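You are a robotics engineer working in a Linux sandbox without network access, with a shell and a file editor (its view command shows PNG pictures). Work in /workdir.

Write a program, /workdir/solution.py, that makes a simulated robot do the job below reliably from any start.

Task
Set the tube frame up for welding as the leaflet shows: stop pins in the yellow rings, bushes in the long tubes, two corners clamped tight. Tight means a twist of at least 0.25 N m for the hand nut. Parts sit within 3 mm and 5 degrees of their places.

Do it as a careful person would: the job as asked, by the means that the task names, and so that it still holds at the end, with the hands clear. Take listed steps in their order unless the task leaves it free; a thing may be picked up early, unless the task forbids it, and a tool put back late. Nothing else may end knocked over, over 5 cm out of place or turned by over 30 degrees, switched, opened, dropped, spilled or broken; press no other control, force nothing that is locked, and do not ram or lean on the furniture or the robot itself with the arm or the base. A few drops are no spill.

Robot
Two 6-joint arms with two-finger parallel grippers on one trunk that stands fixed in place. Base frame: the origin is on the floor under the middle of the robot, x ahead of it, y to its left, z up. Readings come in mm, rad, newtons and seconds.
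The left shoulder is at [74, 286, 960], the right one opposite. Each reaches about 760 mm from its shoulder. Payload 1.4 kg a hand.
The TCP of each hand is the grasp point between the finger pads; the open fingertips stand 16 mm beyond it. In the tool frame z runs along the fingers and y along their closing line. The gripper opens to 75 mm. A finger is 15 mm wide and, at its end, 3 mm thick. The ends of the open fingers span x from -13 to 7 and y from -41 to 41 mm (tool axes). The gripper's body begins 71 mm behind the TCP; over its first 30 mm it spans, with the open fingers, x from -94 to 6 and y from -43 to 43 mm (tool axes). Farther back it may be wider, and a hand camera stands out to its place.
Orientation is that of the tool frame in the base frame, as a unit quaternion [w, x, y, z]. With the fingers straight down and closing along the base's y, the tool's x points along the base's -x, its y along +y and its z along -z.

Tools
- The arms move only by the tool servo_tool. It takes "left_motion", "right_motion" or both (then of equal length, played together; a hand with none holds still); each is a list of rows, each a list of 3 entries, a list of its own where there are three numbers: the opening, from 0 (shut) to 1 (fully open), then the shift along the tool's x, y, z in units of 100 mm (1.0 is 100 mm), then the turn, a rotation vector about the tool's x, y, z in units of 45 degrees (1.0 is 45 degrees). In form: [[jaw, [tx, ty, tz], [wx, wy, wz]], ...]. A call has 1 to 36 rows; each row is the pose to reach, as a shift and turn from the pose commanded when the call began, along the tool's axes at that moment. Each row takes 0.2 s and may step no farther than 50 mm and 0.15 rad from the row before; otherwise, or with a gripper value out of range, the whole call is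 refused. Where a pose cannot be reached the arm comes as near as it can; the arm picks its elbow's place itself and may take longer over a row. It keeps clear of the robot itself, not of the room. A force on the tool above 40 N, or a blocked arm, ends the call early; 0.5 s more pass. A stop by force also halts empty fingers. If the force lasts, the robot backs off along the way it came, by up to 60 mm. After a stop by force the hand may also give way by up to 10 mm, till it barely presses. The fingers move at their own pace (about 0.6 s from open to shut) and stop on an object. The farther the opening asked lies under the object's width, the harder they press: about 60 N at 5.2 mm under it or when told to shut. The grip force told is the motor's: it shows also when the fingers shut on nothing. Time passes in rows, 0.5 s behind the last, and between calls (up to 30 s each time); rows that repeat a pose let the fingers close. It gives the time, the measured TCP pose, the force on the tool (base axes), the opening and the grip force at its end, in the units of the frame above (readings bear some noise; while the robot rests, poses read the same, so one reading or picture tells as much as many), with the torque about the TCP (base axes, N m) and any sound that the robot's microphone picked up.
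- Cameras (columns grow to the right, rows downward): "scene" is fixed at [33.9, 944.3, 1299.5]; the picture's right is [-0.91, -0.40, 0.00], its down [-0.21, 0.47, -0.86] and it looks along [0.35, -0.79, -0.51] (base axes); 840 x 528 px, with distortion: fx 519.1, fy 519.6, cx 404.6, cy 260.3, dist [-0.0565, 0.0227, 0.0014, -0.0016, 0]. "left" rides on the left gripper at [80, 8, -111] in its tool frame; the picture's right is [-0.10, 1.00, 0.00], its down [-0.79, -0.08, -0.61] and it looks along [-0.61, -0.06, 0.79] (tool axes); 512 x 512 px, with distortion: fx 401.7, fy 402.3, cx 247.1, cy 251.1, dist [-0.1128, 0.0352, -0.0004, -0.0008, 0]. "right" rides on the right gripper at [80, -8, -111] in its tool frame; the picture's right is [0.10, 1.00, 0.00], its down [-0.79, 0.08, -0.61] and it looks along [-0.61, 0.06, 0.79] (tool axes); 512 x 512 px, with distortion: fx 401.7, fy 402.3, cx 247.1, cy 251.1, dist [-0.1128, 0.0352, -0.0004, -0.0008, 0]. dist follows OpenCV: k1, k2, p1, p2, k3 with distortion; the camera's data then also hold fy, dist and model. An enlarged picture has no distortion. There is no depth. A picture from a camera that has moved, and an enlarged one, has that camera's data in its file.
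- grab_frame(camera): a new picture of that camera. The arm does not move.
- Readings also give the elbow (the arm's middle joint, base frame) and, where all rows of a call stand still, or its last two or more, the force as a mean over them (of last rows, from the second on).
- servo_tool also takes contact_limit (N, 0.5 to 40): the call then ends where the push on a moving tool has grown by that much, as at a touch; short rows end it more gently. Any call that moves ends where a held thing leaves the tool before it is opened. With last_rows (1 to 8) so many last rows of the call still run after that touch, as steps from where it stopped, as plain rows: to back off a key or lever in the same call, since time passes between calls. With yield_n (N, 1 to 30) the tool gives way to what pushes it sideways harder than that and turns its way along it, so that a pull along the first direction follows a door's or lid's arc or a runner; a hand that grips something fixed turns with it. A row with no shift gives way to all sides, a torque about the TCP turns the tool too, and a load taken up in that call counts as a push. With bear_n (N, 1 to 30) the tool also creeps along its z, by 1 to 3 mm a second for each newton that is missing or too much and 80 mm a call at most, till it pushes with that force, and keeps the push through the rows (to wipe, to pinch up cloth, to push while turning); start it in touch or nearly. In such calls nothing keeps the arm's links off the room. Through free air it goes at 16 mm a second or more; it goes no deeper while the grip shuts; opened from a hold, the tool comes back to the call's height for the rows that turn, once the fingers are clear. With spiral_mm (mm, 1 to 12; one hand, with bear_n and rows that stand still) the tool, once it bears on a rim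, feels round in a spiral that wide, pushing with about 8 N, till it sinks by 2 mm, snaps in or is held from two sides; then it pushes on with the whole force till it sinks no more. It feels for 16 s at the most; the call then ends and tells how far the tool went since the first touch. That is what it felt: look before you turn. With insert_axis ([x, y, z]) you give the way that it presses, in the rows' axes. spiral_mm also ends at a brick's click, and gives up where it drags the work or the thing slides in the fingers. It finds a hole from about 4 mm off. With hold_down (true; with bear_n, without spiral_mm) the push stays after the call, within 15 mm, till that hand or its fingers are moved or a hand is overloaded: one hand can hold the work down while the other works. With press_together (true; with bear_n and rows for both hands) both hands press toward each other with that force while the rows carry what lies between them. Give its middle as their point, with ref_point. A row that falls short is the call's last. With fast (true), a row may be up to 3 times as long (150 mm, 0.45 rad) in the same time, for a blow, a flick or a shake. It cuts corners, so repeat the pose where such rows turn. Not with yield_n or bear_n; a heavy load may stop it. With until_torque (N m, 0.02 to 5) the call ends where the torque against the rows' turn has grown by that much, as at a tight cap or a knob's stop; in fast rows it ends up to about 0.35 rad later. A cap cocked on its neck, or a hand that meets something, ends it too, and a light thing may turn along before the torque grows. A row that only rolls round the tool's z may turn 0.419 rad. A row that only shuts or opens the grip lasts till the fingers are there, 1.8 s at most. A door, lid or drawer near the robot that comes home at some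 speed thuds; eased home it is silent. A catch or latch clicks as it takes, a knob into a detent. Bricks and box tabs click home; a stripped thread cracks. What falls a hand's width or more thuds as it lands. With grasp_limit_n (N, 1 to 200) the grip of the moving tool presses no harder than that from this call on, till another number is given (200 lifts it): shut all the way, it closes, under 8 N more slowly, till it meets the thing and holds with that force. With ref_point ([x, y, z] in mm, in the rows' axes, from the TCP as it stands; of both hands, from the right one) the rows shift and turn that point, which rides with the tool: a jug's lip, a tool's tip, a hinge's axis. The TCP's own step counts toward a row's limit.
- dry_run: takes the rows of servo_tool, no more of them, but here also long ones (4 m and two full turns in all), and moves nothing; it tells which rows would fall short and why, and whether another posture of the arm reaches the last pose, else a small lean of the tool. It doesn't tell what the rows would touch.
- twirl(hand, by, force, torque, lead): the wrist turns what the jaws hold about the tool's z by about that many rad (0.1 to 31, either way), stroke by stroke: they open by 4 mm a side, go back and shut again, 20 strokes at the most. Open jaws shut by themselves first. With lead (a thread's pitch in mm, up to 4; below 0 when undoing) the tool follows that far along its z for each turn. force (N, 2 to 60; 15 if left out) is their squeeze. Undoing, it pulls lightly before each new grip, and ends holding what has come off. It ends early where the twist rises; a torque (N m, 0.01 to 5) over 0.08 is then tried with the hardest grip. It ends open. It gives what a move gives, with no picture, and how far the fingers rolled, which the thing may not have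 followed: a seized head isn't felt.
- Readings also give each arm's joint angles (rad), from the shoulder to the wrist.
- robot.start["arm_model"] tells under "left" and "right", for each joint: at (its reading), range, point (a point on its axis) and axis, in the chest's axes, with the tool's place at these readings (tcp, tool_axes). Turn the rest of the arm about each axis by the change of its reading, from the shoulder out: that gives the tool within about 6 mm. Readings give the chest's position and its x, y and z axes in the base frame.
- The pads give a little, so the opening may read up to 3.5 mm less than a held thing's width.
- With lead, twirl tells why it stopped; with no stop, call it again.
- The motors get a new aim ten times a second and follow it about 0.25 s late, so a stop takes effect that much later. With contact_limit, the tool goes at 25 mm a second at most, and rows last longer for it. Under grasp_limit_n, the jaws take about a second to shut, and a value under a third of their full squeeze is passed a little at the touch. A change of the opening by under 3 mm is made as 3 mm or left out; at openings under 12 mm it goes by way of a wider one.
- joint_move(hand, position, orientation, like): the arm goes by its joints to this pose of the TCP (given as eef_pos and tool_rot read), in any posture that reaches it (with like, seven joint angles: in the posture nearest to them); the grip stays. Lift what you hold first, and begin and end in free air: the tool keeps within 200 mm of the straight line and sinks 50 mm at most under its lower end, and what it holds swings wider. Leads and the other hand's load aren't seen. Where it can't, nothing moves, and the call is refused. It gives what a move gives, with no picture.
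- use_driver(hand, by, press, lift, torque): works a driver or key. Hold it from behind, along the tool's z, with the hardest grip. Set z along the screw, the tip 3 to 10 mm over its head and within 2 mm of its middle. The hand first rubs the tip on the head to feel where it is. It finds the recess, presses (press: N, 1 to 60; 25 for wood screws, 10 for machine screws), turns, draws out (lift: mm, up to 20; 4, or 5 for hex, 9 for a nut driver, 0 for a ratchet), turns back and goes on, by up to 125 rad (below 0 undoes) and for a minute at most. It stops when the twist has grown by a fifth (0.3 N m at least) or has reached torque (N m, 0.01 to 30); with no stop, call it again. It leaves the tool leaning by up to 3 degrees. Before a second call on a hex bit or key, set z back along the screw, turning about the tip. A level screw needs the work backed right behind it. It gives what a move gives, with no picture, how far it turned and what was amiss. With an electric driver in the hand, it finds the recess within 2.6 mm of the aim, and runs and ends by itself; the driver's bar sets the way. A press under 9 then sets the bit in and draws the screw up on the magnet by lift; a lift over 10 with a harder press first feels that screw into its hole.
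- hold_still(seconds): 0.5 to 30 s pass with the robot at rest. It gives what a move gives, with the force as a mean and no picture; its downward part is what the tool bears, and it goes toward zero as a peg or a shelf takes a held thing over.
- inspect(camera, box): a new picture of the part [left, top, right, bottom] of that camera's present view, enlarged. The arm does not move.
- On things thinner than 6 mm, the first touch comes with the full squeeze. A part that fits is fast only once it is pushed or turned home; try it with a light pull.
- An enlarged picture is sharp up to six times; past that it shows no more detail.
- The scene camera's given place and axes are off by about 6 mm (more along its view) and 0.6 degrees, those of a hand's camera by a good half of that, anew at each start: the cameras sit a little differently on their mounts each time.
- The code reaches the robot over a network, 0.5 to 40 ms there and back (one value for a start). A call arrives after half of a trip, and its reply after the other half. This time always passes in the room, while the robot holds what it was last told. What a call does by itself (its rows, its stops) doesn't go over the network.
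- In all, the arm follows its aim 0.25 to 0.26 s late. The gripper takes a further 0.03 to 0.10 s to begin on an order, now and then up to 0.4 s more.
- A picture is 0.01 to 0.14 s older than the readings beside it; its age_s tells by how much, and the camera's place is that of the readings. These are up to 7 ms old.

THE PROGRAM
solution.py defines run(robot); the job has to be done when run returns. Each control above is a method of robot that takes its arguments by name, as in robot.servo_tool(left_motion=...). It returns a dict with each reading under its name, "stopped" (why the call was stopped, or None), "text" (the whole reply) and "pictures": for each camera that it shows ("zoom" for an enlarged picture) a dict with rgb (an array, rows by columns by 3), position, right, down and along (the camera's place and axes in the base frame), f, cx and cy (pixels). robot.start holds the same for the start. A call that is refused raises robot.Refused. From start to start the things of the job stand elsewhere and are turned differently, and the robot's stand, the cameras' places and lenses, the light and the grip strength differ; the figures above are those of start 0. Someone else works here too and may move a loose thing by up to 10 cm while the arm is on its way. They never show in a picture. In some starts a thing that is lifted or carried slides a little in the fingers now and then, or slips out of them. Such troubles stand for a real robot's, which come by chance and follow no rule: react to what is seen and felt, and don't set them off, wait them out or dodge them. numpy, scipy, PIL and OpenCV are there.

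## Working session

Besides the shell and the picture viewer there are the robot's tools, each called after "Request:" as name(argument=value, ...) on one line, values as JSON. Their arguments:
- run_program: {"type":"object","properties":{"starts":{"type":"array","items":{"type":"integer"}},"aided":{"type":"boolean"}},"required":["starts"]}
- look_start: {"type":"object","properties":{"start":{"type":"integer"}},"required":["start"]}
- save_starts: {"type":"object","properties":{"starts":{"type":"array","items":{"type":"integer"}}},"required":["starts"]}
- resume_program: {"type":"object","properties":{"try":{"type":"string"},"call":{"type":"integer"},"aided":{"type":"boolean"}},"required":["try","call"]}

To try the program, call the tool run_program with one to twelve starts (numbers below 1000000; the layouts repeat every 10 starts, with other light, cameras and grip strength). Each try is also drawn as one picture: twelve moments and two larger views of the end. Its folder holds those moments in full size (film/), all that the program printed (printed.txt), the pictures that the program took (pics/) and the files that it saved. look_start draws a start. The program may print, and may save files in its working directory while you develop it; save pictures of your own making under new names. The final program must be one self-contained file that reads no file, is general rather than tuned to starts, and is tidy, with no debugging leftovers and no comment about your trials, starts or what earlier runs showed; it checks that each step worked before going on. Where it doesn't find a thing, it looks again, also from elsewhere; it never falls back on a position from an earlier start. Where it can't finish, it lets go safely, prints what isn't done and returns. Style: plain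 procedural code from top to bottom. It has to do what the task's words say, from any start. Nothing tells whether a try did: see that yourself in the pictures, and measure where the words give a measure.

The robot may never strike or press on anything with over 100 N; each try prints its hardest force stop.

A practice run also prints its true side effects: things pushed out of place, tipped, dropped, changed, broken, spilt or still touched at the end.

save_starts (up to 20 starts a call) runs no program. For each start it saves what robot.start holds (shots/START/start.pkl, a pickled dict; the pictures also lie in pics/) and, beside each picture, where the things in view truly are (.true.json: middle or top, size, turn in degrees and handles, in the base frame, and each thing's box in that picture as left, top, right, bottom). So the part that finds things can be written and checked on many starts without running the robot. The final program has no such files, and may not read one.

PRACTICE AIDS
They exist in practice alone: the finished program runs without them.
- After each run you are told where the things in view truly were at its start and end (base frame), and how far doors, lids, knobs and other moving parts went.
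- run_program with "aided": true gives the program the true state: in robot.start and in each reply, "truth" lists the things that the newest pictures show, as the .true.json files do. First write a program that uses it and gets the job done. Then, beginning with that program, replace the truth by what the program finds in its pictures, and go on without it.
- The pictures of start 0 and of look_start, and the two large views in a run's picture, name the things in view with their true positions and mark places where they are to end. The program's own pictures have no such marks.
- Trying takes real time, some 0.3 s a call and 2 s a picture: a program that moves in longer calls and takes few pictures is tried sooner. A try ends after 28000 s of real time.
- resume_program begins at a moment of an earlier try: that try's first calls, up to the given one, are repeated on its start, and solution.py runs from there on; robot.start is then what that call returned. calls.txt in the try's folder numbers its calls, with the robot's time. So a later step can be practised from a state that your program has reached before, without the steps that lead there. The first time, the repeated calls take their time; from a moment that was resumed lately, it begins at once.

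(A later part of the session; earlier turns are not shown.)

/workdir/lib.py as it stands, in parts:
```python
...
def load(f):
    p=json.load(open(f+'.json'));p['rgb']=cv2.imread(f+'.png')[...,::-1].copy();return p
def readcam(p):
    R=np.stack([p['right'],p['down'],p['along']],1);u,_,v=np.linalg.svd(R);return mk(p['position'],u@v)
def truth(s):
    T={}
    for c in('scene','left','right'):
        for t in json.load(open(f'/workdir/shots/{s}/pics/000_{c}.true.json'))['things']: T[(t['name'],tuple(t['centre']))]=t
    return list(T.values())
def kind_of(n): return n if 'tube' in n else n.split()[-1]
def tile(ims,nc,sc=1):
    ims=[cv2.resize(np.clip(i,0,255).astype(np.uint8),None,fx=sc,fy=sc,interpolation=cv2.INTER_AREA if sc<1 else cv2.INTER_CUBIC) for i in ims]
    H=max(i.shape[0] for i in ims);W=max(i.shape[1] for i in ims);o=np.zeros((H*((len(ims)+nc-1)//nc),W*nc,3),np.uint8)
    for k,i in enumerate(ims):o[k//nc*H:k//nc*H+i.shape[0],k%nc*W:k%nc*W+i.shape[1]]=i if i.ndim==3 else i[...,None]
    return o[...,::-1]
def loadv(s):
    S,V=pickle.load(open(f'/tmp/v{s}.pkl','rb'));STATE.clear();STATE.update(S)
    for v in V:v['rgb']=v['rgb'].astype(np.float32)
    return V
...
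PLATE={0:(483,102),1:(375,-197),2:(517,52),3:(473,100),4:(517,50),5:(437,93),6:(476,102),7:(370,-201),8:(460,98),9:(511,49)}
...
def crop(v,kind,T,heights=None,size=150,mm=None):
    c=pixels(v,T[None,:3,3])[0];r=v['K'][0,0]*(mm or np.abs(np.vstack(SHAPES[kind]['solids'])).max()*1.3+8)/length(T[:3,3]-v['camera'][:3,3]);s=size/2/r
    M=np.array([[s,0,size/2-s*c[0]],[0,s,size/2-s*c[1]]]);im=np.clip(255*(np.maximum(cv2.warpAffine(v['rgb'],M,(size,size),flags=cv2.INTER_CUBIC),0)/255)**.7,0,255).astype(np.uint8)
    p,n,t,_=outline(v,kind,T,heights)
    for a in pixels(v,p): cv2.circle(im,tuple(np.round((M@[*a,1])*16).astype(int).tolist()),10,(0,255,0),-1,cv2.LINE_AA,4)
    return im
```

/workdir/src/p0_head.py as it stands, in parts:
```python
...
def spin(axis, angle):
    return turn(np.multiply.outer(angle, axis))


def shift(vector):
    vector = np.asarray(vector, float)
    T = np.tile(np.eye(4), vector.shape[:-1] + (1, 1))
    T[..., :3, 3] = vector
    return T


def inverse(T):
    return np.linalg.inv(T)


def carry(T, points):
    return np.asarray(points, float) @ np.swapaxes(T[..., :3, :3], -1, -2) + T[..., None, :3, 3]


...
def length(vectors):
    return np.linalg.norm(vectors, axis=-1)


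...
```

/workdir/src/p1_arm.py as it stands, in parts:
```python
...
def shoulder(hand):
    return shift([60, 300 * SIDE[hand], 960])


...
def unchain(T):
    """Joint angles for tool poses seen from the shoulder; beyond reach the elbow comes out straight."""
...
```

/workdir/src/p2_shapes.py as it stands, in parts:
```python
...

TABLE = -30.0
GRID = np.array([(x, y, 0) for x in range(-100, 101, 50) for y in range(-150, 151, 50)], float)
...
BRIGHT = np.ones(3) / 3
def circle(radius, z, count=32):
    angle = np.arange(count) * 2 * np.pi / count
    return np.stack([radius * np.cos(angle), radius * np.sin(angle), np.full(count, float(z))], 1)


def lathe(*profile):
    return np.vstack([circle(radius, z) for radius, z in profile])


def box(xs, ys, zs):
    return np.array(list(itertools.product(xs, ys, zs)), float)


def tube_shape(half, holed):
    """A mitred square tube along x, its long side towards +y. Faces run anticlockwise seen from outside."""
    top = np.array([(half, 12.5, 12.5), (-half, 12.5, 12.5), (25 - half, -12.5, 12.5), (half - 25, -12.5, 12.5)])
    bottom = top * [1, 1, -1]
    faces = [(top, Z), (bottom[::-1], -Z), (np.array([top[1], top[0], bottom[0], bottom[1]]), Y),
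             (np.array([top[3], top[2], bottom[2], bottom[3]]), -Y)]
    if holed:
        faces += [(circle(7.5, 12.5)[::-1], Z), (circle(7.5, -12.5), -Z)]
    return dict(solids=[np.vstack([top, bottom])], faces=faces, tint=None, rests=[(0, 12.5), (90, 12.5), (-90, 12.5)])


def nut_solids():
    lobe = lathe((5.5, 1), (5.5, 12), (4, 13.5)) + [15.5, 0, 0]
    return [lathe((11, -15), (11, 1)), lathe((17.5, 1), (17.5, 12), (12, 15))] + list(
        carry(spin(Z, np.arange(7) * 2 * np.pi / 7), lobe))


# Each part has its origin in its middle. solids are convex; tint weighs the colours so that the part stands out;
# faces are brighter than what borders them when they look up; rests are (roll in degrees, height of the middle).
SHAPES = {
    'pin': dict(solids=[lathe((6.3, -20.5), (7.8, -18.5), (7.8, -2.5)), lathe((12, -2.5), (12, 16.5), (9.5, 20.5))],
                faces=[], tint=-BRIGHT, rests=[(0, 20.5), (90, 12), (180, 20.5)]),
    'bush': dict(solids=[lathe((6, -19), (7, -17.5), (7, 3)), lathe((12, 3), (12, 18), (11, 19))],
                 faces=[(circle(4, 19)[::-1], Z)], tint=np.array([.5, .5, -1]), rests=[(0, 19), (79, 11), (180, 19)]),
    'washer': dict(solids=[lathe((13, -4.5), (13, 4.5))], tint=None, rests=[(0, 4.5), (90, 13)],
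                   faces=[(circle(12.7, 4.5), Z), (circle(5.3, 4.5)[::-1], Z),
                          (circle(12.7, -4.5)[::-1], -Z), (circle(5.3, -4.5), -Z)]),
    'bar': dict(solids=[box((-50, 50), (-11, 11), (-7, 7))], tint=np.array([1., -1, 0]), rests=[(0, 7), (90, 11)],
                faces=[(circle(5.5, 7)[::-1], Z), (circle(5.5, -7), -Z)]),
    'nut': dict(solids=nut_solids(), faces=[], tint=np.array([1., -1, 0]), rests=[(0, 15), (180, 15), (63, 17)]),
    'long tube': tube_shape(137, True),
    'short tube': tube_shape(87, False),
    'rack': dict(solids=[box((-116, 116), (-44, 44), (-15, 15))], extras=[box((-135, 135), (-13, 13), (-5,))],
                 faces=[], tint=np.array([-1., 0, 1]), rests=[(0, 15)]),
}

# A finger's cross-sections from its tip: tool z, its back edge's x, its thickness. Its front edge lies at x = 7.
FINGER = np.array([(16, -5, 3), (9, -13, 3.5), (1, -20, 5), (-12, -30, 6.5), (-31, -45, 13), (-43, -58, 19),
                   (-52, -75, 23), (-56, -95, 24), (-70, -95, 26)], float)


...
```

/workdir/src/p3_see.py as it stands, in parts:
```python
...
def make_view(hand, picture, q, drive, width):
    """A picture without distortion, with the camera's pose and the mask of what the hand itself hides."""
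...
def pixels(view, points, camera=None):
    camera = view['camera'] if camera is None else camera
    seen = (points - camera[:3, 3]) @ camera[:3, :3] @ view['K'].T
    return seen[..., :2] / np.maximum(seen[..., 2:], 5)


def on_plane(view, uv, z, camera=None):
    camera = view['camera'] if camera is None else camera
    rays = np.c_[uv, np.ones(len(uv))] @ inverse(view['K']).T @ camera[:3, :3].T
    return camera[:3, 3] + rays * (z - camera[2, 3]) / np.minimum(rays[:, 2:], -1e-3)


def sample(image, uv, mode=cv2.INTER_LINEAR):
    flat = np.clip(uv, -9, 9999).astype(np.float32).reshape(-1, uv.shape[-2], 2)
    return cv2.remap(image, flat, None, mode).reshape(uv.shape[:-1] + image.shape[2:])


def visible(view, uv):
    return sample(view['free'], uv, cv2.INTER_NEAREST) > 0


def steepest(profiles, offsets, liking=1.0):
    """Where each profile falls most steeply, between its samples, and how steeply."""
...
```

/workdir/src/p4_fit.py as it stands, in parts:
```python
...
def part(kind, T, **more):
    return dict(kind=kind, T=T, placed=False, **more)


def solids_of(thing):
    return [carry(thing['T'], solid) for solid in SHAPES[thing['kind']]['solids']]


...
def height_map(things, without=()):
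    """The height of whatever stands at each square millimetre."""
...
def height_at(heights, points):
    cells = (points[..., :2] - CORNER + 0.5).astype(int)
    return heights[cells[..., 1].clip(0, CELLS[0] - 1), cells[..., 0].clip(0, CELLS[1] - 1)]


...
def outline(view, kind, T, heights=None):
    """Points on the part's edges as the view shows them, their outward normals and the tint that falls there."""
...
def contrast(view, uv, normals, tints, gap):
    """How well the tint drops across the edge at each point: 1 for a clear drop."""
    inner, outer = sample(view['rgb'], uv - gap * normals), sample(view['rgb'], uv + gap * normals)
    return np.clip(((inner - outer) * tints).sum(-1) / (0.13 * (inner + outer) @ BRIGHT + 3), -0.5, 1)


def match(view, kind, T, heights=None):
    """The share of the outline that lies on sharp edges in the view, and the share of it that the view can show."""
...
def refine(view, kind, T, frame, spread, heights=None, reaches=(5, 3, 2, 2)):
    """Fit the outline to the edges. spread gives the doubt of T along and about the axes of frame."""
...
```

View /workdir/pics/m1.png

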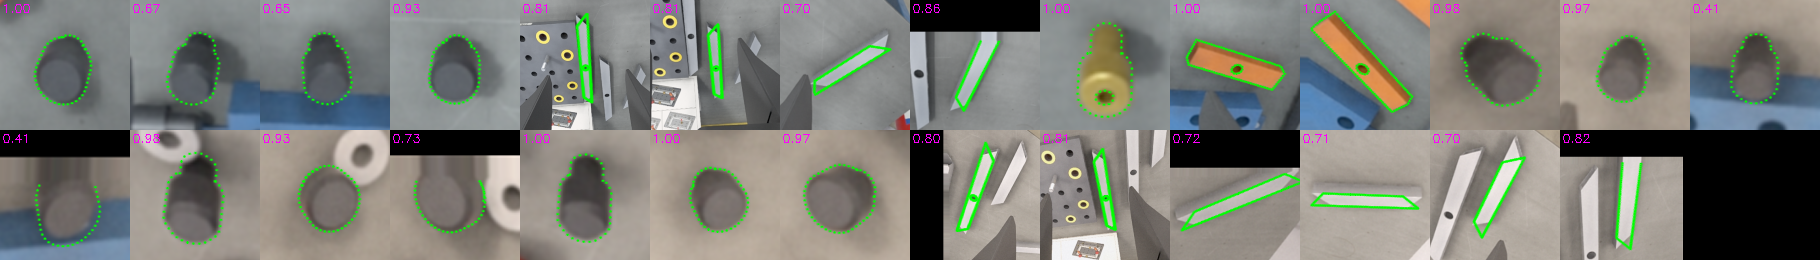

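```bash
cd /workdir; sed -i "s/faces=\[\], tint=-BRIGHT, rests/faces=[], tint=-np.array([.15, .25, .6]), rests/" src/p2_shapes.py; sed -i 's/^PLATE=.*/PLATE={0:(482,100),1:(382,-200),2:(532,50),3:(482,100),4:(532,50),5:(432,100),6:(482,100),7:(382,-200),8:(482,100),9:(532,50)}/' lib.py; cat >> lib.py <<'E'
def fileview(f,h='right',width=75):
    p=load(f);return make_view(h,p,unchain(inverse(shoulder(h))@readcam(p)@inverse(MOUNT[h])),0.,width)
def snap_to(v,k,T0,H=None,r=12,gap=3.):
    p,n,ti,_=outline(v,k,T0,H);d=np.stack(np.meshgrid(np.arange(-r,r+.1,1.),np.arange(-r,r+.1,1.),[0]),-1).reshape(-1,3)
    return shift(d[contrast(v,pixels(v,p+d[:,None]),n,ti,gap).mean(1).argmax()])@T0
E
cat > t9.py <<'E'
from lib import *
loadv(0)
def T_(x,y,z,yaw=0):return shift([x-482,y-100,z-770])@spin(Z,yaw*DEG)
def fitdims(k,cases,make,x0):
    Ts=[];Vs=[]
    for f,T in cases:
        v=fileview(f);SHAPES[k].update(make(x0));Vs.append(v);Ts.append(snap_to(v,k,T))
    x=np.array(x0,float)
    def cost(x,ret=False):
        SHAPES[k].update(make(x));c=0
        for i,v in enumerate(Vs):
            T=refine(v,k,Ts[i],shift(Ts[i][:3,3]),[3,3,3,.006,.006,.2],None,(5,3,2) if ret else (2,2))
            if ret:Ts[i]=T
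            p,n,t,_=outline(v,k,T);o=np.linspace(-4,4,21);col=sample(v['rgb'],pixels(v,p)[:,None]+n[:,None]*o[:,None],cv2.INTER_CUBIC);m,sl=steepest((col*t[:,None]).sum(-1),o)
            c+=np.mean(np.log1p((m/.4)**2))
        return c
    cost(x,True)
    for st in(.8,.4,.4,.2,.2,.1,.1,.05):
        c=cost(x,True);c=cost(x)
        for j in range(len(x)):
            for sg in(1,-1):
                y=x.copy();y[j]+=sg*st;c2=cost(y)
                if c2<c:x,c=y,c2;break
    cost(x,True);print(k,x,c/len(Vs),[T[2,3] for T in Ts]);return [crop(v,k,T,None,300) for v,T in zip(Vs,Ts)]
R='runs/008_start0/pics/';R7='runs/007_start0/pics/'
ims=fitdims('pin',[(R+'039_zoom',T_(398,-315,760.5)),(R+'029_zoom',T_(313,-107,760.5)),(R+'039_zoom',T_(505,-374,760.5)),(R7+'013_zoom',T_(398,-315,760.5))],lambda x:dict(solids=[lathe((x[0],-20.5),(x[1],-20.5+x[2]),(x[1],x[3])),lathe((12,x[3]),(12,20.5-x[4]),(x[5],20.5))]),[6.3,7.8,2,-2.5,4,9.5])
ims+=fitdims('bush',[(R+'048_zoom',T_(625,-454,759)),(R7+'027_zoom',T_(625,-454,759))],lambda x:dict(solids=[lathe((x[0],-19),(x[1],-19+x[2]),(x[1],x[3])),lathe((12,x[3]),(12,19-x[4]),(12-x[4],19))],faces=[(circle(x[5],19)[::-1],Z)]),[6,7,1.5,3,1,4])
ims+=fitdims('washer',[(R7+'042_zoom',T_(508,-308,744.5)),(R+'039_zoom',T_(508,-308,744.5))],lambda x:dict(faces=[(circle(13,4.5-x[0]),Z),(circle(x[1],4.5)[::-1],Z)]),[.3,5.3])
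ims+=fitdims('bar',[(R7+'032_zoom',T_(490,-158,747,-106)),(R7+'018_zoom',T_(394,-181,747,90))],lambda x:dict(faces=[(circle(x[0],7)[::-1],Z)]),[5.5])
def nut(x):
    lobe=lathe((x[0],x[1]),(x[0],x[2]),(x[0]-x[3],x[4]))+[x[5]-x[0],0,0]
    return dict(solids=[lathe((x[6],-15),(x[6],x[1])),lathe((x[7],x[1]),(x[7],x[2]),(x[8],15))]+list(carry(spin(Z,np.arange(7)*2*np.pi/7),lobe)))
SHAPES['nut'].update(nut([5.5,1,12,1.5,13.5,21,11,17.5,12]));cs=[]
for f,T in[(R+'028_right',T_(302,-163,755)),(R+'033_right',T_(302,-163,755)),(R+'053_right',T_(322,-300,755)),(R7+'021_right',T_(302,-163,755))]:
    v=fileview(f);best=max(((match(v,'nut',U:=refine(v,'nut',snap_to(v,'nut',T@spin(Z,a*DEG)),shift(T[:3,3]),[3,3,2,1e-4,1e-4,.2]))[0],a,U) for a in range(0,51,10)),key=lambda b:b[0]);cs.append((f,best[2]));print(best[:2])
ims+=fitdims('nut',cs,nut,[5.5,1,12,1.5,13.5,21,11,17.5,12])
cv2.imwrite('pics/m1.png',tile(ims,7,.9))
E
time python t9.py
```

```text
pin [ 6.75  7.9   2.45 -1.65  3.95  9.55] 0.6053341330344443 [np.float64(-14.628249785079243), np.float64(-15.680377334433265), np.float64(-15.701302980446227), np.float64(-14.64298579234218)]
bush [6.4  7.85 1.85 4.2  1.   4.  ] 0.3993263373052921 [np.float64(-17.870399315121997), np.float64(-17.848157881212376)]
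washer [0.45 5.2 ] 0.3085894487097808 [np.float64(-31.537001551436965), np.float64(-30.50897240525569)]
bar [5.6] 0.4433475996882488 [np.float64(-31.227726178885487), np.float64(-27.865171302271882)]
(0.7839865092698007, 40)Traceback (most recent call last):
  File "/workdir/t9.py", line 35, in <module>
    v=fileview(f);best=max(((match(v,'nut',U:=refine(v,'nut',snap_to(v,'nut',T@spin(Z,a*DEG)),shift(T[:3,3]),[3,3,2,1e-4,1e-4,.2]))[0],a,U) for a in range(0,51,10)),key=lambda b:b[0]);cs.append((f,best[2]));print(best[:2])
                       ~~~^^^^^^^^^^^^^^^^^^^^^^^^^^^^^^^^^^^^^^^^^^^^^^^^^^^^^^^^^^^^^^^^^^^^^^^^^^^^^^^^^^^^^^^^^^^^^^^^^^^^^^^^^^^^^^^^^^^^^^^^^^^^^^^^^^^^^^^^^^^^^^^^^^^^^^^^^^^^^
  File "/workdir/t9.py", line 35, in <genexpr>
    v=fileview(f);best=max(((match(v,'nut',U:=refine(v,'nut',snap_to(v,'nut',T@spin(Z,a*DEG)),shift(T[:3,3]),[3,3,2,1e-4,1e-4,.2]))[0],a,U) for a in range(0,51,10)),key=lambda b:b[0]);cs.append((f,best[2]));print(best[:2])
                                                             ~~~~~~~^^^^^^^^^^^^^^^^^^^^^^^^^
  File "/workdir/lib.py", line 47, in snap_to
    return shift(d[contrast(v,pixels(v,p+d[:,None]),n,ti,gap).mean(1).argmax()])@T0
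                   ~~~~~~~~^^^^^^^^^^^^^^^^^^^^^^^^^^^^^^^^^^
  File "/workdir/src/p4_fit.py", line 85, in contrast
    inner, outer = sample(view['rgb'], uv - gap * normals), sample(view['rgb'], uv + gap * normals)
                   ~~~~~~^^^^^^^^^^^^^^^^^^^^^^^^^^^^^^^^^
  File "/workdir/src/p3_see.py", line 42, in sample
    flat = np.clip(uv, -9, 9999).astype(np.float32).reshape(-1, uv.shape[-2], 2)
ValueError: cannot reshape array of size 0 into shape (0,2)

real	0m2.814s
user	0m2.874s
sys	0m0.117s
```

View /workdir/pics/m1.png

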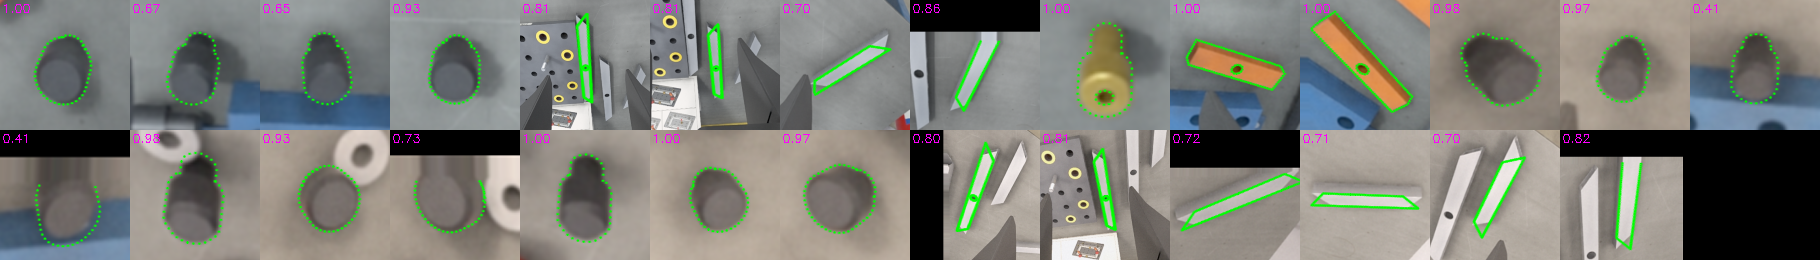

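```bash
cd /workdir; sed -i 's/^TABLE = -30.0/TABLE = -36.0/' src/p2_shapes.py; sed -i "s/z-770\]/z-776]/; s/,(R+'033_right',T_(302,-163,755))//; s/(R7+'021_right',T_(302,-163,755))/(R+'053_right',T_(302,-163,755))/" t9.py; python t9.py
```

```text
pin [ 7.05  7.9   2.25 -1.85  4.05  9.4 ] 0.6548634476199837 [np.float64(-14.657681955107849), np.float64(-15.602021612275843), np.float64(-15.720596869130766), np.float64(-14.546956807747515)]
bush [6.3  7.85 2.7  4.3  1.   3.95] 0.3089594590182851 [np.float64(-17.794625961321238), np.float64(-17.65939688854503)]
washer [0.45 5.2 ] 0.23206132999363116 [np.float64(-31.388213480259704), np.float64(-30.616536611080132)]
bar [5.65] 0.4600278524925992 [np.float64(-31.285998464982256), np.float64(-27.78248351940481)]
(0.8211682118300232, 40)
(0.8692390098018232, 10)
(0.8318718895961923, 30)
nut [ 7.15  1.7  11.7   1.55 12.6  20.55 11.   18.3  12.  ] 1.9790586733173923 [np.float64(-16.583539793378897), np.float64(-13.631869507088393), np.float64(4.190448477913287)]
```

View /workdir/pics/m1.png

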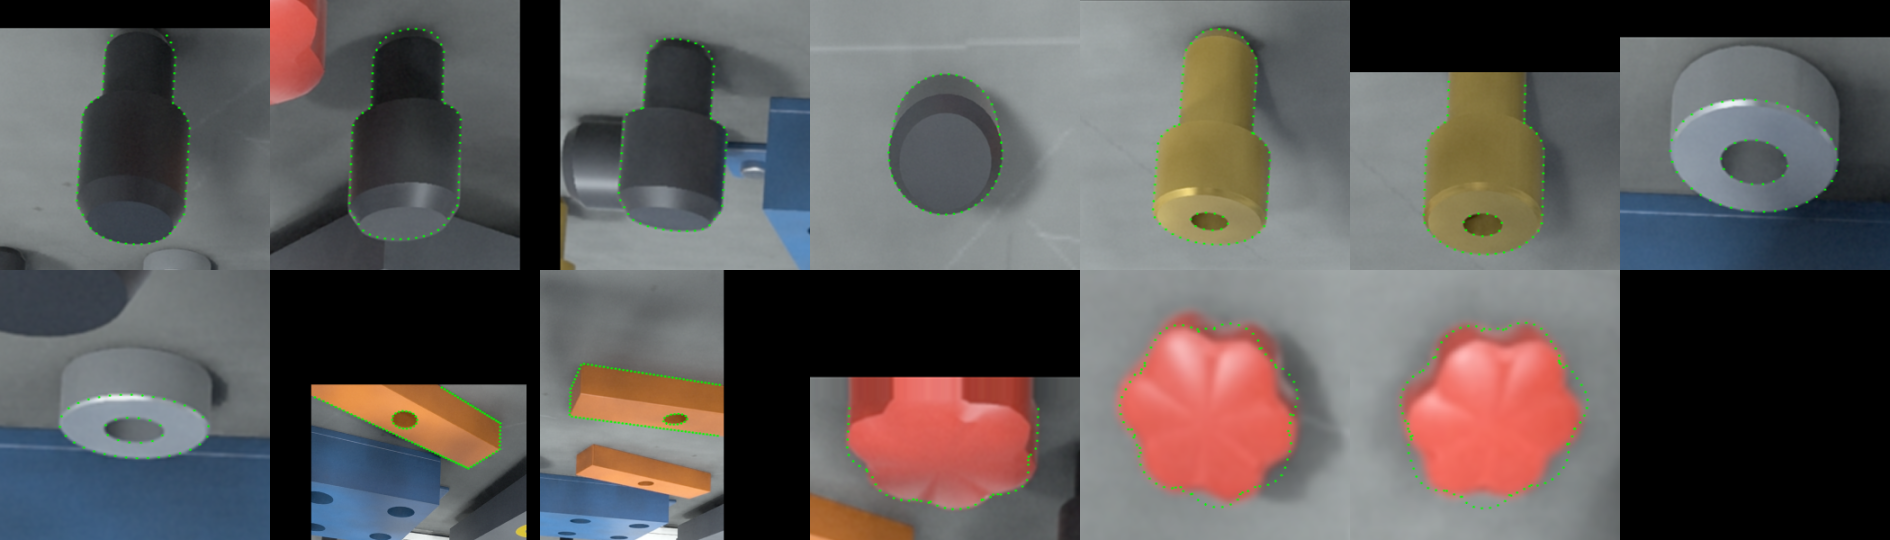

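```bash
cd /workdir; cat > t10.py <<'E'
from lib import *
ims=[]
for s in range(10):
    V=loadv(s)
    for v in V:
        r=v['rgb'];m=((r[...,0]>2.6*r[...,1])&(r[...,0]>120)&(v['free']>0)).astype(np.uint8);n,l,st,c=cv2.connectedComponentsWithStats(m)
        for i in range(1,n):
            x,y,w,h,a=st[i]
            if a>1500 and .6<w/h<1.6 and v['free'][max(0,y-3):y+h+3,max(0,x-3):x+w+3].all() and a>.6*w*h:
                P=on_plane(v,c[i:i+1],-18)[0];d=P-v['camera'][:3,3];ims.append((np.degrees(np.arccos(-d[2]/length(d))),length(d),s,v,P))
ims.sort(key=lambda a:a[0]);print([(int(a[0]),int(a[1]),a[2]) for a in ims])
out=[]
for a in ims[:3]+ims[-3:]:
    v,P=a[3:];z=(P-v['camera'][:3,3]);z/=length(z);x=np.cross(z,Z);x/=length(x);y=np.cross(z,x)
    g=np.arange(-36,36,.25);im=sample(v['rgb'],pixels(v,P+g[None,:,None]*x+g[:,None,None]*y),cv2.INTER_CUBIC);im[::40,::2]=255;im[::2,::40]=255;out.append(im)
cv2.imwrite('pics/m1.png',tile(out,6))
E
python t10.py
```

```text
[(27, 305, 8), (34, 443, 5)]
```

View /workdir/pics/m1.png

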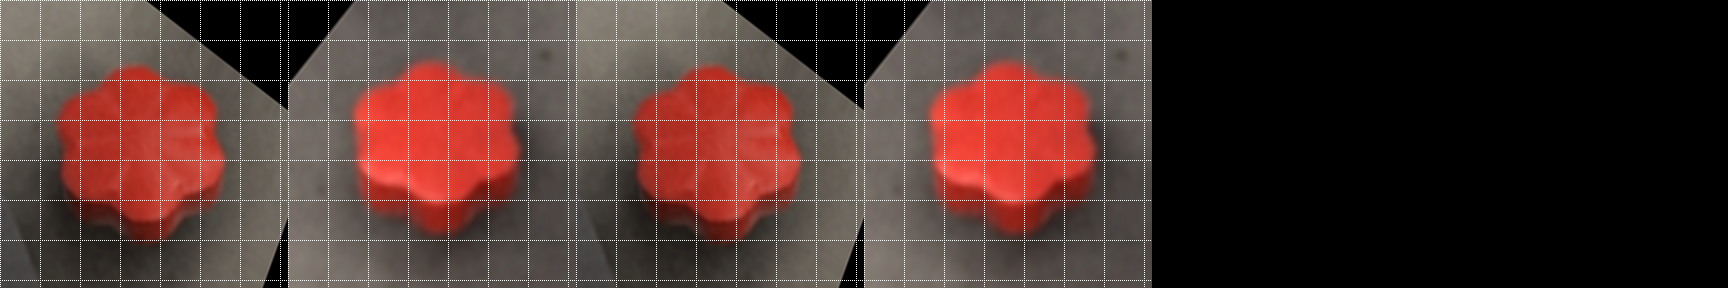

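```bash
cd /workdir; sed -i "s/np.arange(7)\*2\*np.pi\/7/np.arange(6)*np.pi\/3/; s/range(0,51,10)/range(0,60,10)/; s/\[5.5,1,12,1.5,13.5,21,11,17.5,12\]/[7,-2,13,1,14,21,11,17.5,12]/g; s/^ims=fitdims('pin'/ims=[]#/; s/^ims+=fitdims('\(bush\|washer\|bar\)/#/; s/\[3,3,3,.006,.006,.2\]/[3,3,1,.006,.006,.2]/" t9.py; sed -i "s/(R+'053_right',T_(322,-300,755))/(R+'029_zoom',T_(302,-163,755)),(R+'053_right',T_(322,-300,755))/" t9.py
cat >> t9.py <<'E'
for s,idx in((0,(4,10)),(2,(4,10)),(3,(4,10))):
    V=[v for v in loadv(s) if v['tag']=='survey']
    for i in idx: ims.append(cv2.resize(V[i]['rgb'],(300,300)))
cv2.imwrite('pics/m1.png',tile(ims,5,1))
E
python t9.py; python - <<'E'
import json,glob
for f in sorted(glob.glob('/workdir/shots/*/pics/*.true.json'))+glob.glob('/workdir/runs/*/pics/*.true.json'):
    for t in json.load(open(f))['things']:
        if t['name'].split()[-1] not in('pin','tube','bush','bar','washer'):print(f,t)
E
grep -l leaflet -r /workdir/runs/*/*.txt | head
```

```text
(0.9641775202165337, 40)
(0.8289814154481012, 50)
(1.0, 10)
(1.0, 0)
nut [ 8.15 -2.6  13.    1.1  14.   21.   11.   18.3  12.  ] 1.0944986128240108 [np.float64(-19.067123395638756), np.float64(-18.773543661900558), np.float64(-22.457792020541532), np.float64(-21.449349862447406)]
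```

View /workdir/pics/m1.png

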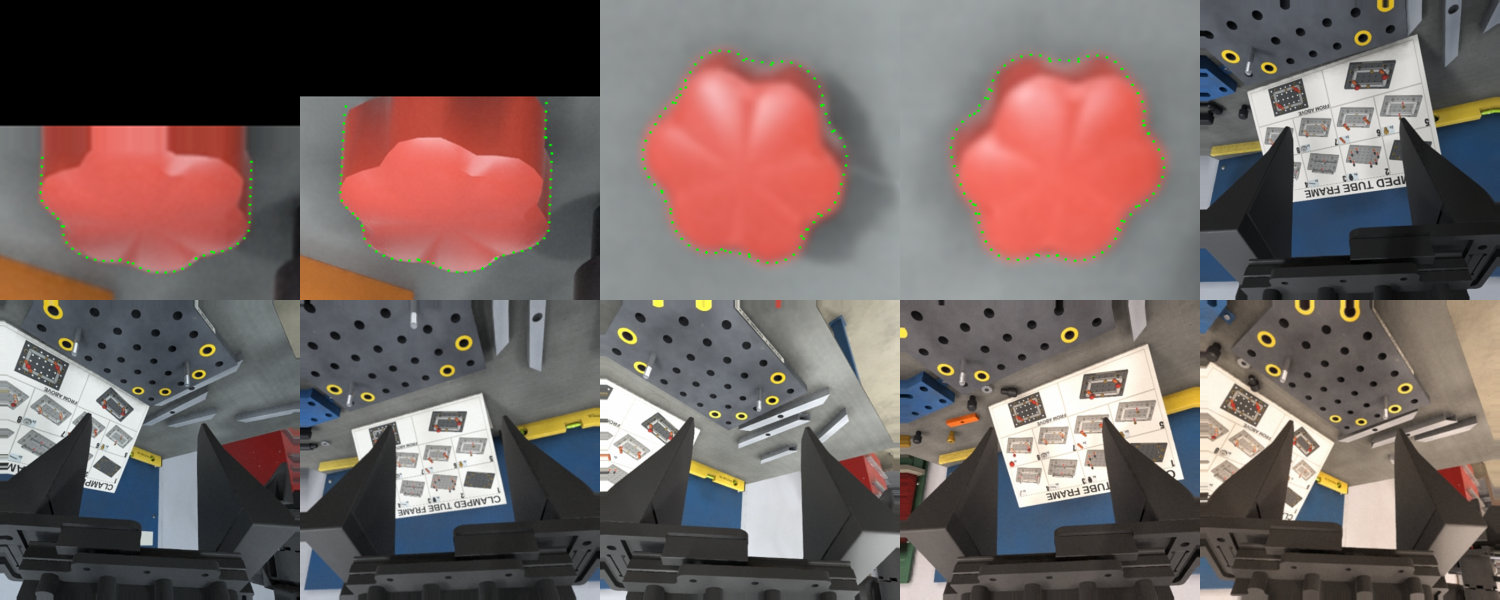

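```bash
cd /workdir; cat > t11.py <<'E'
from lib import *
from scipy.optimize import minimize
ims=[]
for s in range(10):
    V=[v for v in loadv(s) if v['tag']=='survey']
    for v in V: v['w']=np.clip((v['rgb'].min(2)-120)/80,0,1);v['b']=[cv2.GaussianBlur(cv2.morphologyEx(v['w'],cv2.MORPH_CLOSE,np.ones((15,15))),(0,0),g) for g in(12,4,1.2)]
    def loop(x):
        W,H,t=x[3:6];u=np.array([np.sin(t*DEG),0,np.cos(t*DEG)]);a=np.linspace(0,1,25)[:,None]
        c=[W/2*Y,-W/2*Y,-W/2*Y+H*u,W/2*Y+H*u];N=[-u,-Y,u,Y];T=shift([x[0],x[1],x[6]])@spin(Z,x[2]*DEG)
        return carry(T,np.vstack([c[i]+(c[(i+1)%4]-c[i])*a for i in range(4)])),np.repeat(N,25,0)@T[:3,:3].T
    def cost(x,l,g):
        P,N=loop(x);c=0
        for v in V:
            a,b=pixels(v,P-N*g),pixels(v,P+N*g);c-=((sample(v['b'][l],a)-sample(v['b'][l],b))*visible(v,a)*visible(v,b)).sum()
        return c
    x=np.array([170,0,0,420,297,35,-33.])
    x[:2]=min(([a,b] for a in range(110,260,15) for b in range(-60,61,15)),key=lambda p:cost(np.r_[p,x[2:]],0,15))
    for l,g in((0,15),(1,6),(2,2)):x=minimize(cost,x,(l,g),method='Powell',options=dict(xtol=.02,ftol=1e-3)).x
    print(s,x,cost(x,2,2))
E
python t11.py
```

```text
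0 [161.51  -9.2    2.38 420.52 297.39  29.65 -27.33] -169.3612
1 [219.69  50.59   1.72 421.55 299.84  29.97 -28.61] -200.14825
2 [235.86 -58.97  -0.48 422.36 300.84  29.04 -30.92] -131.30832
3 [224.64  25.32  -0.05 421.73 303.    30.5  -29.74] -188.14302
4 [176.63  58.22  -6.42 419.66 300.41  30.46 -27.51] -150.93344
5 [183.31  41.02   3.5  422.29 301.81  29.55 -31.95] -189.25679
6 [224.36 -53.18   1.63 422.66 302.03  30.66 -29.99] -185.8354
7 [235.36 -21.75  -1.76 421.46 302.27  29.43 -31.77] -188.3799
8 [184.63   4.3  -12.67 422.8  301.07  28.51 -31.33] -142.29332
9 [220.3   68.82  -5.72 423.41 303.54  30.71 -30.62] -124.38905
```

```bash
cd /workdir; python - <<'E'
s=open('src/p2_shapes.py').read()
a=s.index('def tube_shape');b=s.index("# A finger's cross")
s=s[:a]+'''def tube_shape(half, holed):
    """A mitred square tube along x, its long side towards +y. Faces run anticlockwise seen from outside."""
    top = np.array([(half, 12.5, 12.5), (-half, 12.5, 12.5), (25 - half, -12.5, 12.5), (half - 25, -12.5, 12.5)])
    bottom = top * [1, 1, -1]
    faces = [(top, Z), (np.array([top[1], top[0], bottom[0], bottom[1]]), Y),
             (np.array([top[3], top[2], bottom[2], bottom[3]]), -Y)]
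    faces += [(circle(8, 12.5)[::-1], Z)] * holed
    return dict(solids=[np.vstack([top, bottom])], faces=faces, tint=None, hue=None, period=360,
                rests=[(0, 12.5), (90, 12.5), (-90, 12.5)])


def nut_solids():
    lobe = lathe((8, -3), (8, 13), (7, 14)) + [13, 0, 0]
    return [lathe((11, -15), (11, -3)), lathe((18.3, -3), (18.3, 13), (12, 15))] + list(
        carry(spin(Z, np.arange(6) * np.pi / 3), lobe))


def leaflet_shape():
    edge, rise = box((0,), (-211, 211), (0,)), np.array([150, 0, 260])
    strips = [np.vstack([edge + rise * k / 20, edge + rise * (k + 1) / 20]) for k in range(20)]
    return dict(solids=strips, seen=[np.vstack([edge, edge + rise])], faces=[], tint=BRIGHT, period=360, rests=[(0, 6)])


# solids are convex; tint weighs the colours so that the part stands out from its surroundings; faces are brighter
# than what borders them when they look up; rests are (roll in degrees, height of the origin); period is the turn,
# in degrees, after which the upright part looks the same; shank is the length that sinks into a hole.
SHAPES = {
    'pin': dict(solids=[lathe((6.4, -20.5), (7.85, -18), (7.85, -1.5)), lathe((12, -1.5), (12, 16.5), (9.5, 20.5))],
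                faces=[], tint=-np.array([.15, .25, .6]), hue=None, period=0, shank=19,
                rests=[(0, 20.5), (90, 12), (180, 20.5)]),
    'bush': dict(solids=[lathe((6.4, -19), (7.85, -16.5), (7.85, 4)), lathe((12, 4), (12, 18), (11, 19))],
                 faces=[(circle(4, 19)[::-1], Z)], tint=np.array([.5, .5, -1]), hue=43, period=0, shank=23,
                 rests=[(0, 19), (79, 11), (180, 19)]),
    'washer': dict(solids=[lathe((13, -4.5), (13, 4.5))], tint=None, hue=None, period=0, rests=[(0, 4.5)],
                   faces=[(circle(13, 4.05), Z), (circle(5.2, 4.5)[::-1], Z)]),
    'bar': dict(solids=[box((-50, 50), (-11, 11), (-7, 7))], faces=[(circle(5.6, 7)[::-1], Z)],
                tint=np.array([1., -1, 0]), hue=22, period=180, rests=[(0, 7), (90, 11)]),
    'nut': dict(solids=nut_solids(), faces=[], tint=np.array([1., -1, 0]), hue=2, period=60,
                rests=[(0, 15), (180, 15)]),
    'long tube': tube_shape(137, True),
    'short tube': tube_shape(87, False),
    'rack': dict(solids=[box((-117, 117), (-45, 45), (-15, 15))], extras=[box((-137, 137), (-13, 13), (-5,))],
                 faces=[], tint=np.array([-1., 0, 1]), hue=213, period=180, rests=[(0, 15)]),
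    'leaflet': leaflet_shape(),
}

'''+s[b:]
open('src/p2_shapes.py','w').write(s)
E
cat > src/p5_search.py <<'E'
def radius_of(kind):
    return length(np.vstack(SHAPES[kind]['solids'])[:, :2]).max()


def best_views(views, kind, T, heights, count=3):
    views = [view for view in views if length(view['camera'][:3, 3] - T[:3, 3]) < 700
             and abs(pixels(view, T[None, :3, 3]) - 280).max() < 400]
    worth = np.array([outline(view, kind, T, heights)[3] / length(view['camera'][:3, 3] - T[:3, 3]) ** 2
                      for view in views])
    return [views[index] for index in np.argsort(-worth)[:count] if worth[index] > 0.12 * worth.max()]


def slide(views, kind, T, offsets, step, heights):
    """The best of the poses that the offsets make of T, and how well it fits all the views."""
    total, count = np.zeros(len(offsets)), 10.0
    for view in views:
        points, normals, tints, _ = outline(view, kind, T, heights)
        if len(points):
            every = slice(None, None, 1 + len(points) // 70)
            uv = pixels(view, points[every] + offsets[:, None])
            gap = max(1.5, 0.8 * step * view['K'][0, 0] / length(view['camera'][:3, 3] - T[:3, 3]))
            total += (contrast(view, uv, normals[every], tints[every], gap) * visible(view, uv)).sum(1)
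            count += uv.shape[1]
    return total.max() / count, shift(offsets[total.argmax()]) @ T


def square(radius, step, first=X, second=Y):
    line = np.arange(-round(radius / step), round(radius / step) + 1) * step
    return (line[:, None, None] * first + line[:, None] * second).reshape(-1, 3)


def locate(views, kind, guesses, radius, heights):
    """The part's pose near one of the guesses, each a (bonus, pose), and its score of about 1 for a clear fit."""
    views = best_views(views, kind, guesses[0][1], heights)
    if not views:
        return 0.0, guesses[0][1]
    slid = sorted(((bonus, *slide(views, kind, T, square(radius, 2.5), 2.5, heights)) for bonus, T in guesses),
                  key=lambda found: -found[0] - found[1])
    results = []
    for bonus, _, T in slid[:4]:
        round_part = SHAPES[kind]['period'] == 0 and abs(T[2, 2]) > 0.9
        spread = [2.5, 2.5, 0.7, 1e-4, 1e-4, 1e-4 if round_part else 3 / radius_of(kind)]
        fits = [refine(view, kind, T, shift(T[:3, 3]), spread, heights) for view in views]
        scores, shown = np.array([match(view, kind, fit, heights) for view, fit in zip(views, fits)]).T
        best = fits[np.argmax(scores * np.minimum(shown, 0.7) - 0.03 * np.arange(len(fits)))]
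        results.append((bonus + scores @ shown / (shown.sum() + 0.04), bonus, best))
    score, bonus, T = max(results, key=lambda found: found[0])
    return score - bonus, T


def ways_to_rest(kind, spot, yaw, support):
    """Guesses for a part seen at the spot; yaw is known for long parts only. Rare ways have a malus."""
    shape, guesses = SHAPES[kind], []
    rests = shape['rests'] + [(0, shape['rests'][0][1] - shape['shank'])] if 'shank' in shape and support > TABLE \
        else shape['rests']
    for roll, middle in rests:
        if radius_of(kind) > 40:
            yaws = yaw + np.add.outer([0, np.pi][:shape['period'] // 180], np.array([-4, 0, 4]) / radius_of(kind))
        else:
            yaws = np.arange(0, max(shape['period'], 1) if roll % 180 == 0 else 360, 15) * DEG
        bonus = 0 if roll == 0 or ('shank' in shape and roll < 180) else -0.08
        guesses += [(bonus, shift([*spot[:2], support + middle]) @ spin(Z, angle) @ spin(X, roll * DEG))
                    for angle in yaws.ravel()]
    return guesses


def likeness(rgb, seen, kind):
    """How much each cell of a top view, 3 mm wide, looks like the part."""
    shape, grey = SHAPES[kind], rgb @ BRIGHT
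    hue, colourful, _ = cv2.split(cv2.cvtColor(np.maximum(rgb, 1), cv2.COLOR_RGB2HSV))
    if shape['hue'] is not None:
        return np.exp(-(((hue - shape['hue'] + 180) % 360 - 180) / 14) ** 2) * np.clip(colourful * 5 - 1.5, 0, 1)
    kernel = cv2.getStructuringElement(cv2.MORPH_ELLIPSE, (17, 17))
    if kind == 'pin':
        ground = cv2.morphologyEx((grey * seen).astype(np.float32), cv2.MORPH_CLOSE, kernel)
        return np.clip((1 - grey / (ground + 1) - 0.1) / 0.3, 0, 1) * np.clip(4 - colourful * 7, 0, 1)
    ground = cv2.morphologyEx(np.where(seen, grey, 255).astype(np.float32), cv2.MORPH_OPEN, kernel)
    return np.clip((grey / (ground + 1) - 1.05) / 0.25, 0, 1) * np.clip(3 - colourful * 7, 0, 1)


def likely_spots(views, kind, heights, near, within, count):
    """Places whose look from above resembles the part, the best first, as (spot, yaw, support)."""
    xs, ys = np.arange(-300, 390, 3.0), np.arange(-720, 720, 3.0)
    cells = np.stack(np.broadcast_arrays(xs, ys[:, None], 0.0), -1)
    size, long_part, peaks = int(radius_of(kind) / 3) + 6, radius_of(kind) > 40, []
    for support in (TABLE, 0.0):
        top = support + (24 if 'shank' in SHAPES[kind] else 2 * SHAPES[kind]['rests'][0][1])
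        total, weight = np.zeros(cells.shape[:2]), 0.02
        for view in views:
            uv, ray = pixels(view, cells + top * Z), view['camera'][:3, 3] - cells - top * Z
            seen = visible(view, uv) & (length(ray) < 700)
            if seen.any():
                worth = seen * (300 / length(ray)) ** 3
                total, weight = total + worth * likeness(sample(view['rgb'], uv), seen, kind), weight + worth
        picture = (total / weight).astype(np.float32)
        yaws = np.arange(0, np.pi, 5 / radius_of(kind)) if long_part else np.zeros(1)
        answers = []
        for yaw in yaws:
            stencil = np.zeros((2 * size + 1,) * 2, np.float32)
            corners = carry(spin(Z, yaw), np.vstack(SHAPES[kind]['solids']))[:, :2] / 3 + size
            cv2.fillConvexPoly(stencil, cv2.convexHull(np.round(corners).astype(np.int32)), 1)
            rim = cv2.dilate(stencil, np.ones((9, 9))) - cv2.dilate(stencil, np.ones((3, 3)))
            answers.append(cv2.filter2D(picture, -1, stencil / stencil.sum() - 0.7 * rim / rim.sum()))
        answer = np.max(answers, 0)
        level = (abs(height_at(heights, cells) - support) < 8).astype(np.uint8)
        answer *= cv2.dilate(level, np.ones((5, 5))) * (length(cells[..., :2] - near[:2]) < within)
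        for row, column in np.argwhere((answer > 0.15) & (answer == cv2.dilate(answer, np.ones((11, 11))))):
            spot = cells[row, column]
            below = TABLE if support == TABLE else max(height_at(heights, spot + square(9, 9)).clip(max=0))
            peaks.append((answer[row, column], spot, yaws[np.argmax([a[row, column] for a in answers])], below))
    return [peak[1:] for peak in sorted(peaks, key=lambda peak: -peak[0])[:count]]


def discover(views, kind, wanted, things, near=np.zeros(3), within=np.inf):
    """Up to the wanted number of parts of this kind that are not among the things yet."""
    heights, candidates, found = height_map(things), [], []
    for spot, yaw, support in likely_spots(views, kind, heights, near, within, 2 * wanted + 6):
        candidates.append(locate(views, kind, ways_to_rest(kind, spot, yaw, support), 15, heights))
    for score, T in sorted(candidates, key=lambda candidate: -candidate[0]):
        thing = part(kind, T, score=score)
        bottom, middle = np.vstack(solids_of(thing))[:, 2].min(), T[:3, 3]
        below = height_at(height_map(things + found), middle)
        if len(found) < wanted and score > 0.55 and bottom - 4 < below < bottom + 4 + SHAPES[kind].get('shank', 0):
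            found.append(thing)
        if STATE.get('verbose'): print('   ', kind, round(score, 2), middle.round(), round(T[2, 2], 2), thing in found[-1:] if 0 else any(thing is f for f in found))  # DBG
    return found


def find_leaflet(views):
    T = shift([220, 0, TABLE + 6])
    views = best_views(views, 'leaflet', T, None, 6)
    for radius, step, yaws in ((130, 12, np.arange(-28, 29, 4)), (12, 3, np.arange(-3, 4))):
        score, T = max((slide(views, 'leaflet', T @ spin(Z, yaw * DEG), square(radius, step), step, None)
                        for yaw in yaws), key=lambda found: found[0])
    return [part('leaflet', T, score=score)] if score > 0.4 else []


E
cat > t12.py <<'E'
from lib import *
ims=[]
for s in map(int,sys.argv[1:]):
    t0=time.time();V=[v for v in loadv(s) if v['tag']=='survey'];th=find_leaflet(V);print('--',s,'leaflet',th[0]['T'][:3,3],np.degrees(np.arctan2(th[0]['T'][1,0],th[0]['T'][0,0])).round(1),round(th[0]['score'],2))
    TR=truth(s)
    for k,n in(('rack',1),('long tube',2),('short tube',2),('bar',2),('nut',2),('bush',2),('washer',2),('pin',8)):
        f=discover(V,k,n,th);th+=f;tr=[t for t in TR if kind_of(t['name'])==k];o=[]
        for p in f:
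            c=p['T'][:3,3]+[*PLATE[s],776];t=min(tr,key=lambda t:length(t['centre']-c)) if tr else None
            e=length(t['centre']-c) if t else 99
            o.append('%.2f:%s%s'%(p['score'],'%.0f'%e if e<20 else str(p['T'][:3,3].round()),'' if p['T'][2,2]>.9 else 'L%.1f'%p['T'][2,2])+('!' if e<20 and (t['tilt']>5)!=(p['T'][2,2]<.9) else ''))
        print(k[:5],'MISSING' if len(f)<n else '',' '.join(o),end=' | ')
    print('%.0fs'%(time.time()-t0));pickle.dump(th,open(f'/tmp/th{s}.pkl','wb'))
E
(python t12.py 0 1 2 3 4 > /tmp/a.txt 2>&1 &  python t12.py 5 6 7 8 9 > /tmp/b.txt 2>&1; wait); cat /tmp/a.txt /tmp/b.txt
```

```text
-- 0 leaflet [163.  -9. -30.] 3.0 0.92
rack  0.91:[  96. -341.  -20.] | long   0.98:4 0.94:3 | short  0.97:5 0.96:4 | bar  0.99:[ -86. -281.  -29.] 0.99:4 | nut  0.98:[-177. -266.  -21.] 0.97:[-157. -405.  -21.] | bush  0.98:3 0.97:3L0.2 | washe MISSING 0.99:[  29. -409.  -32.] | pin  0.99:4 0.99:4 0.96:4 0.94:3 0.91:3L-0.0 0.82:6 0.76:[145. -90. -24.]L-0.0 0.72:[-10. 208. -24.]L-0.0 | 18s
-- 1 leaflet [220.  51. -30.] 1.0 0.92
rack  0.94:[  96. -337.  -20.] | long   0.98:2 0.98:2 | short  0.98:2 0.97:3 | bar  0.98:0 0.95:[  -6. -370.  -29.] | nut MISSING 0.90:[-153. -268.  -21.] | bush  0.98:2 0.93:3 | washe MISSING  | pin  0.98:2 0.97:4 0.94:3 0.92:3 0.67:15L0.0! 0.64:[ 247. -652.  -24.]L0.0 0.62:3 0.57:[  84. -665.  -24.]L0.0 | 16s
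-- 2 leaflet [235. -60. -30.] -1.0 0.95
rack  0.98:[  96. -339.  -20.] | long   0.98:2 0.95:2 | short  0.98:2 0.97:1 | bar  0.98:4 0.94:[-156. -417.  -29.] | nut  0.98:[-177. -344.  -21.] 0.98:[-193.  -30.  -21.] | bush  0.98:4 0.98:3 | washe MISSING 0.98:2 | pin  0.99:3 0.98:3 0.98:3 0.98:3 0.96:3 0.92:2 0.80:3 0.57:13L-0.0 | 17s
-- 3 leaflet [226.  24. -30.] 0.0 0.94
rack  0.92:[  96. -341.  -20.] | long   0.98:3 0.97:3 | short  0.97:3 0.97:3 | bar  0.99:5 0.99:[ -33. -256.  -29.] | nut  0.99:[-157. -182.  -21.] 0.99:[-134. -400.  -21.] | bush  0.99:18L0.2! 0.98:18L0.2! | washe  0.96:[-187. -307.  -32.] 0.81:[113. 455. -31.] | pin  0.99:6 0.98:1 0.98:5 0.97:2 0.97:5L0.0 0.92:4L0.0 0.88:3 0.58:[-234.  450.  -24.]L0.0 | 17s
-- 4 leaflet [178.  60. -30.] -6.0 0.92
rack  0.96:[  97. -340.  -20.] | long   0.97:2 0.97:2 | short  0.96:4 0.95:2 | bar  0.99:4 0.94:[ -61. -276.  -29.] | nut  0.99:[-112. -478.  -21.] 0.99:[  34. -213.  -21.] | bush  0.99:3 0.98:3 | washe  0.98:2 0.56:[ 41. 537. -32.] | pin  0.99:5 0.99:5 0.99:4 0.99:5 0.99:2 0.98:3 0.96:4 0.68:3 | 17s
-- 5 leaflet [181.  42. -30.] 3.0 0.92
rack  0.91:[  95. -339.  -21.] | long   0.97:2 0.96:3 | short  0.96:4 0.96:4 | bar  0.98:[ -64. -223.  -29.] 0.98:2 | nut  0.99:[ -16. -469.  -21.] 0.98:[-153.  -47.  -21.] | bush  0.98:2L0.2 0.95:2 | washe  0.98:3 0.80:[-127.  224.  -32.] | pin  0.99:3 0.98:2 0.98:2 0.98:2 0.92:3 0.91:3 0.72:3 0.67:[189. 176.   8.]L0.0 | 17s
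-- 6 leaflet [223. -54. -30.] 2.0 0.93
rack  0.95:[  97. -342.  -21.] | long   0.98:3 0.97:3 | short  0.97:4 0.97:5 | bar  0.99:[ 184. -181.  -29.] 0.98:3 | nut  0.99:[-132. -468.  -21.] 0.98:[-158. -286.  -21.] | bush  0.98:4 0.98:3 | washe MISSING 0.99:2 | pin  0.99:15L0.0! 0.98:4 0.98:3 0.97:4 0.96:5 0.96:4 0.96:3 0.58:17L0.0! | 17s
-- 7 leaflet [232. -21. -30.] -2.0 0.94
rack  0.94:[  97. -339.  -20.] | long   0.98:4 0.97:2 | short  0.97:2 0.97:3 | bar  0.98:2 0.98:[ 336. -339.  -29.] | nut  0.97:[ -84. -517.  -21.] 0.93:[-186. -286.  -21.] | bush  0.97:5 0.96:4 | washe MISSING 0.86:3 | pin  0.98:4 0.98:15L-0.0! 0.98:5 0.97:4 0.95:3 0.95:4 0.95:4 0.62:[  99. -667.  -24.]L-0.0 | 16s
-- 8 leaflet [184.   6. -30.] -13.0 0.85
rack  0.92:[  96. -340.  -21.] | long   0.98:4 0.97:2 | short  0.97:3 0.96:4 | bar  0.98:[  82. -556.  -29.] 0.97:2 | nut  0.98:[-162. -150.  -21.] 0.98:[-193. -339.  -21.] | bush  0.99:18L0.2! 0.98:3 | washe MISSING 0.87:2 | pin  0.99:5 0.99:2 0.98:3 0.97:2 0.94:1 0.94:2 0.76:4 0.75:5 | 16s
-- 9 leaflet [220.  69. -30.] -6.0 0.92
rack  0.97:[  97. -339.  -20.] | long   0.98:2 0.96:3 | short  0.95:2 0.95:2 | bar  0.99:5 0.98:[-168.  -26.  -29.] | nut  0.99:[ 253. -229.  -21.] 0.99:[ -88. -320.  -21.] | bush  0.98:5 0.94:5 | washe  0.99:[-109. -438.  -32.] 0.98:3 | pin MISSING 0.98:4 0.98:4 0.98:5 0.98:3 0.97:6 0.97:4 0.93:6L0.0 | 16s
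```

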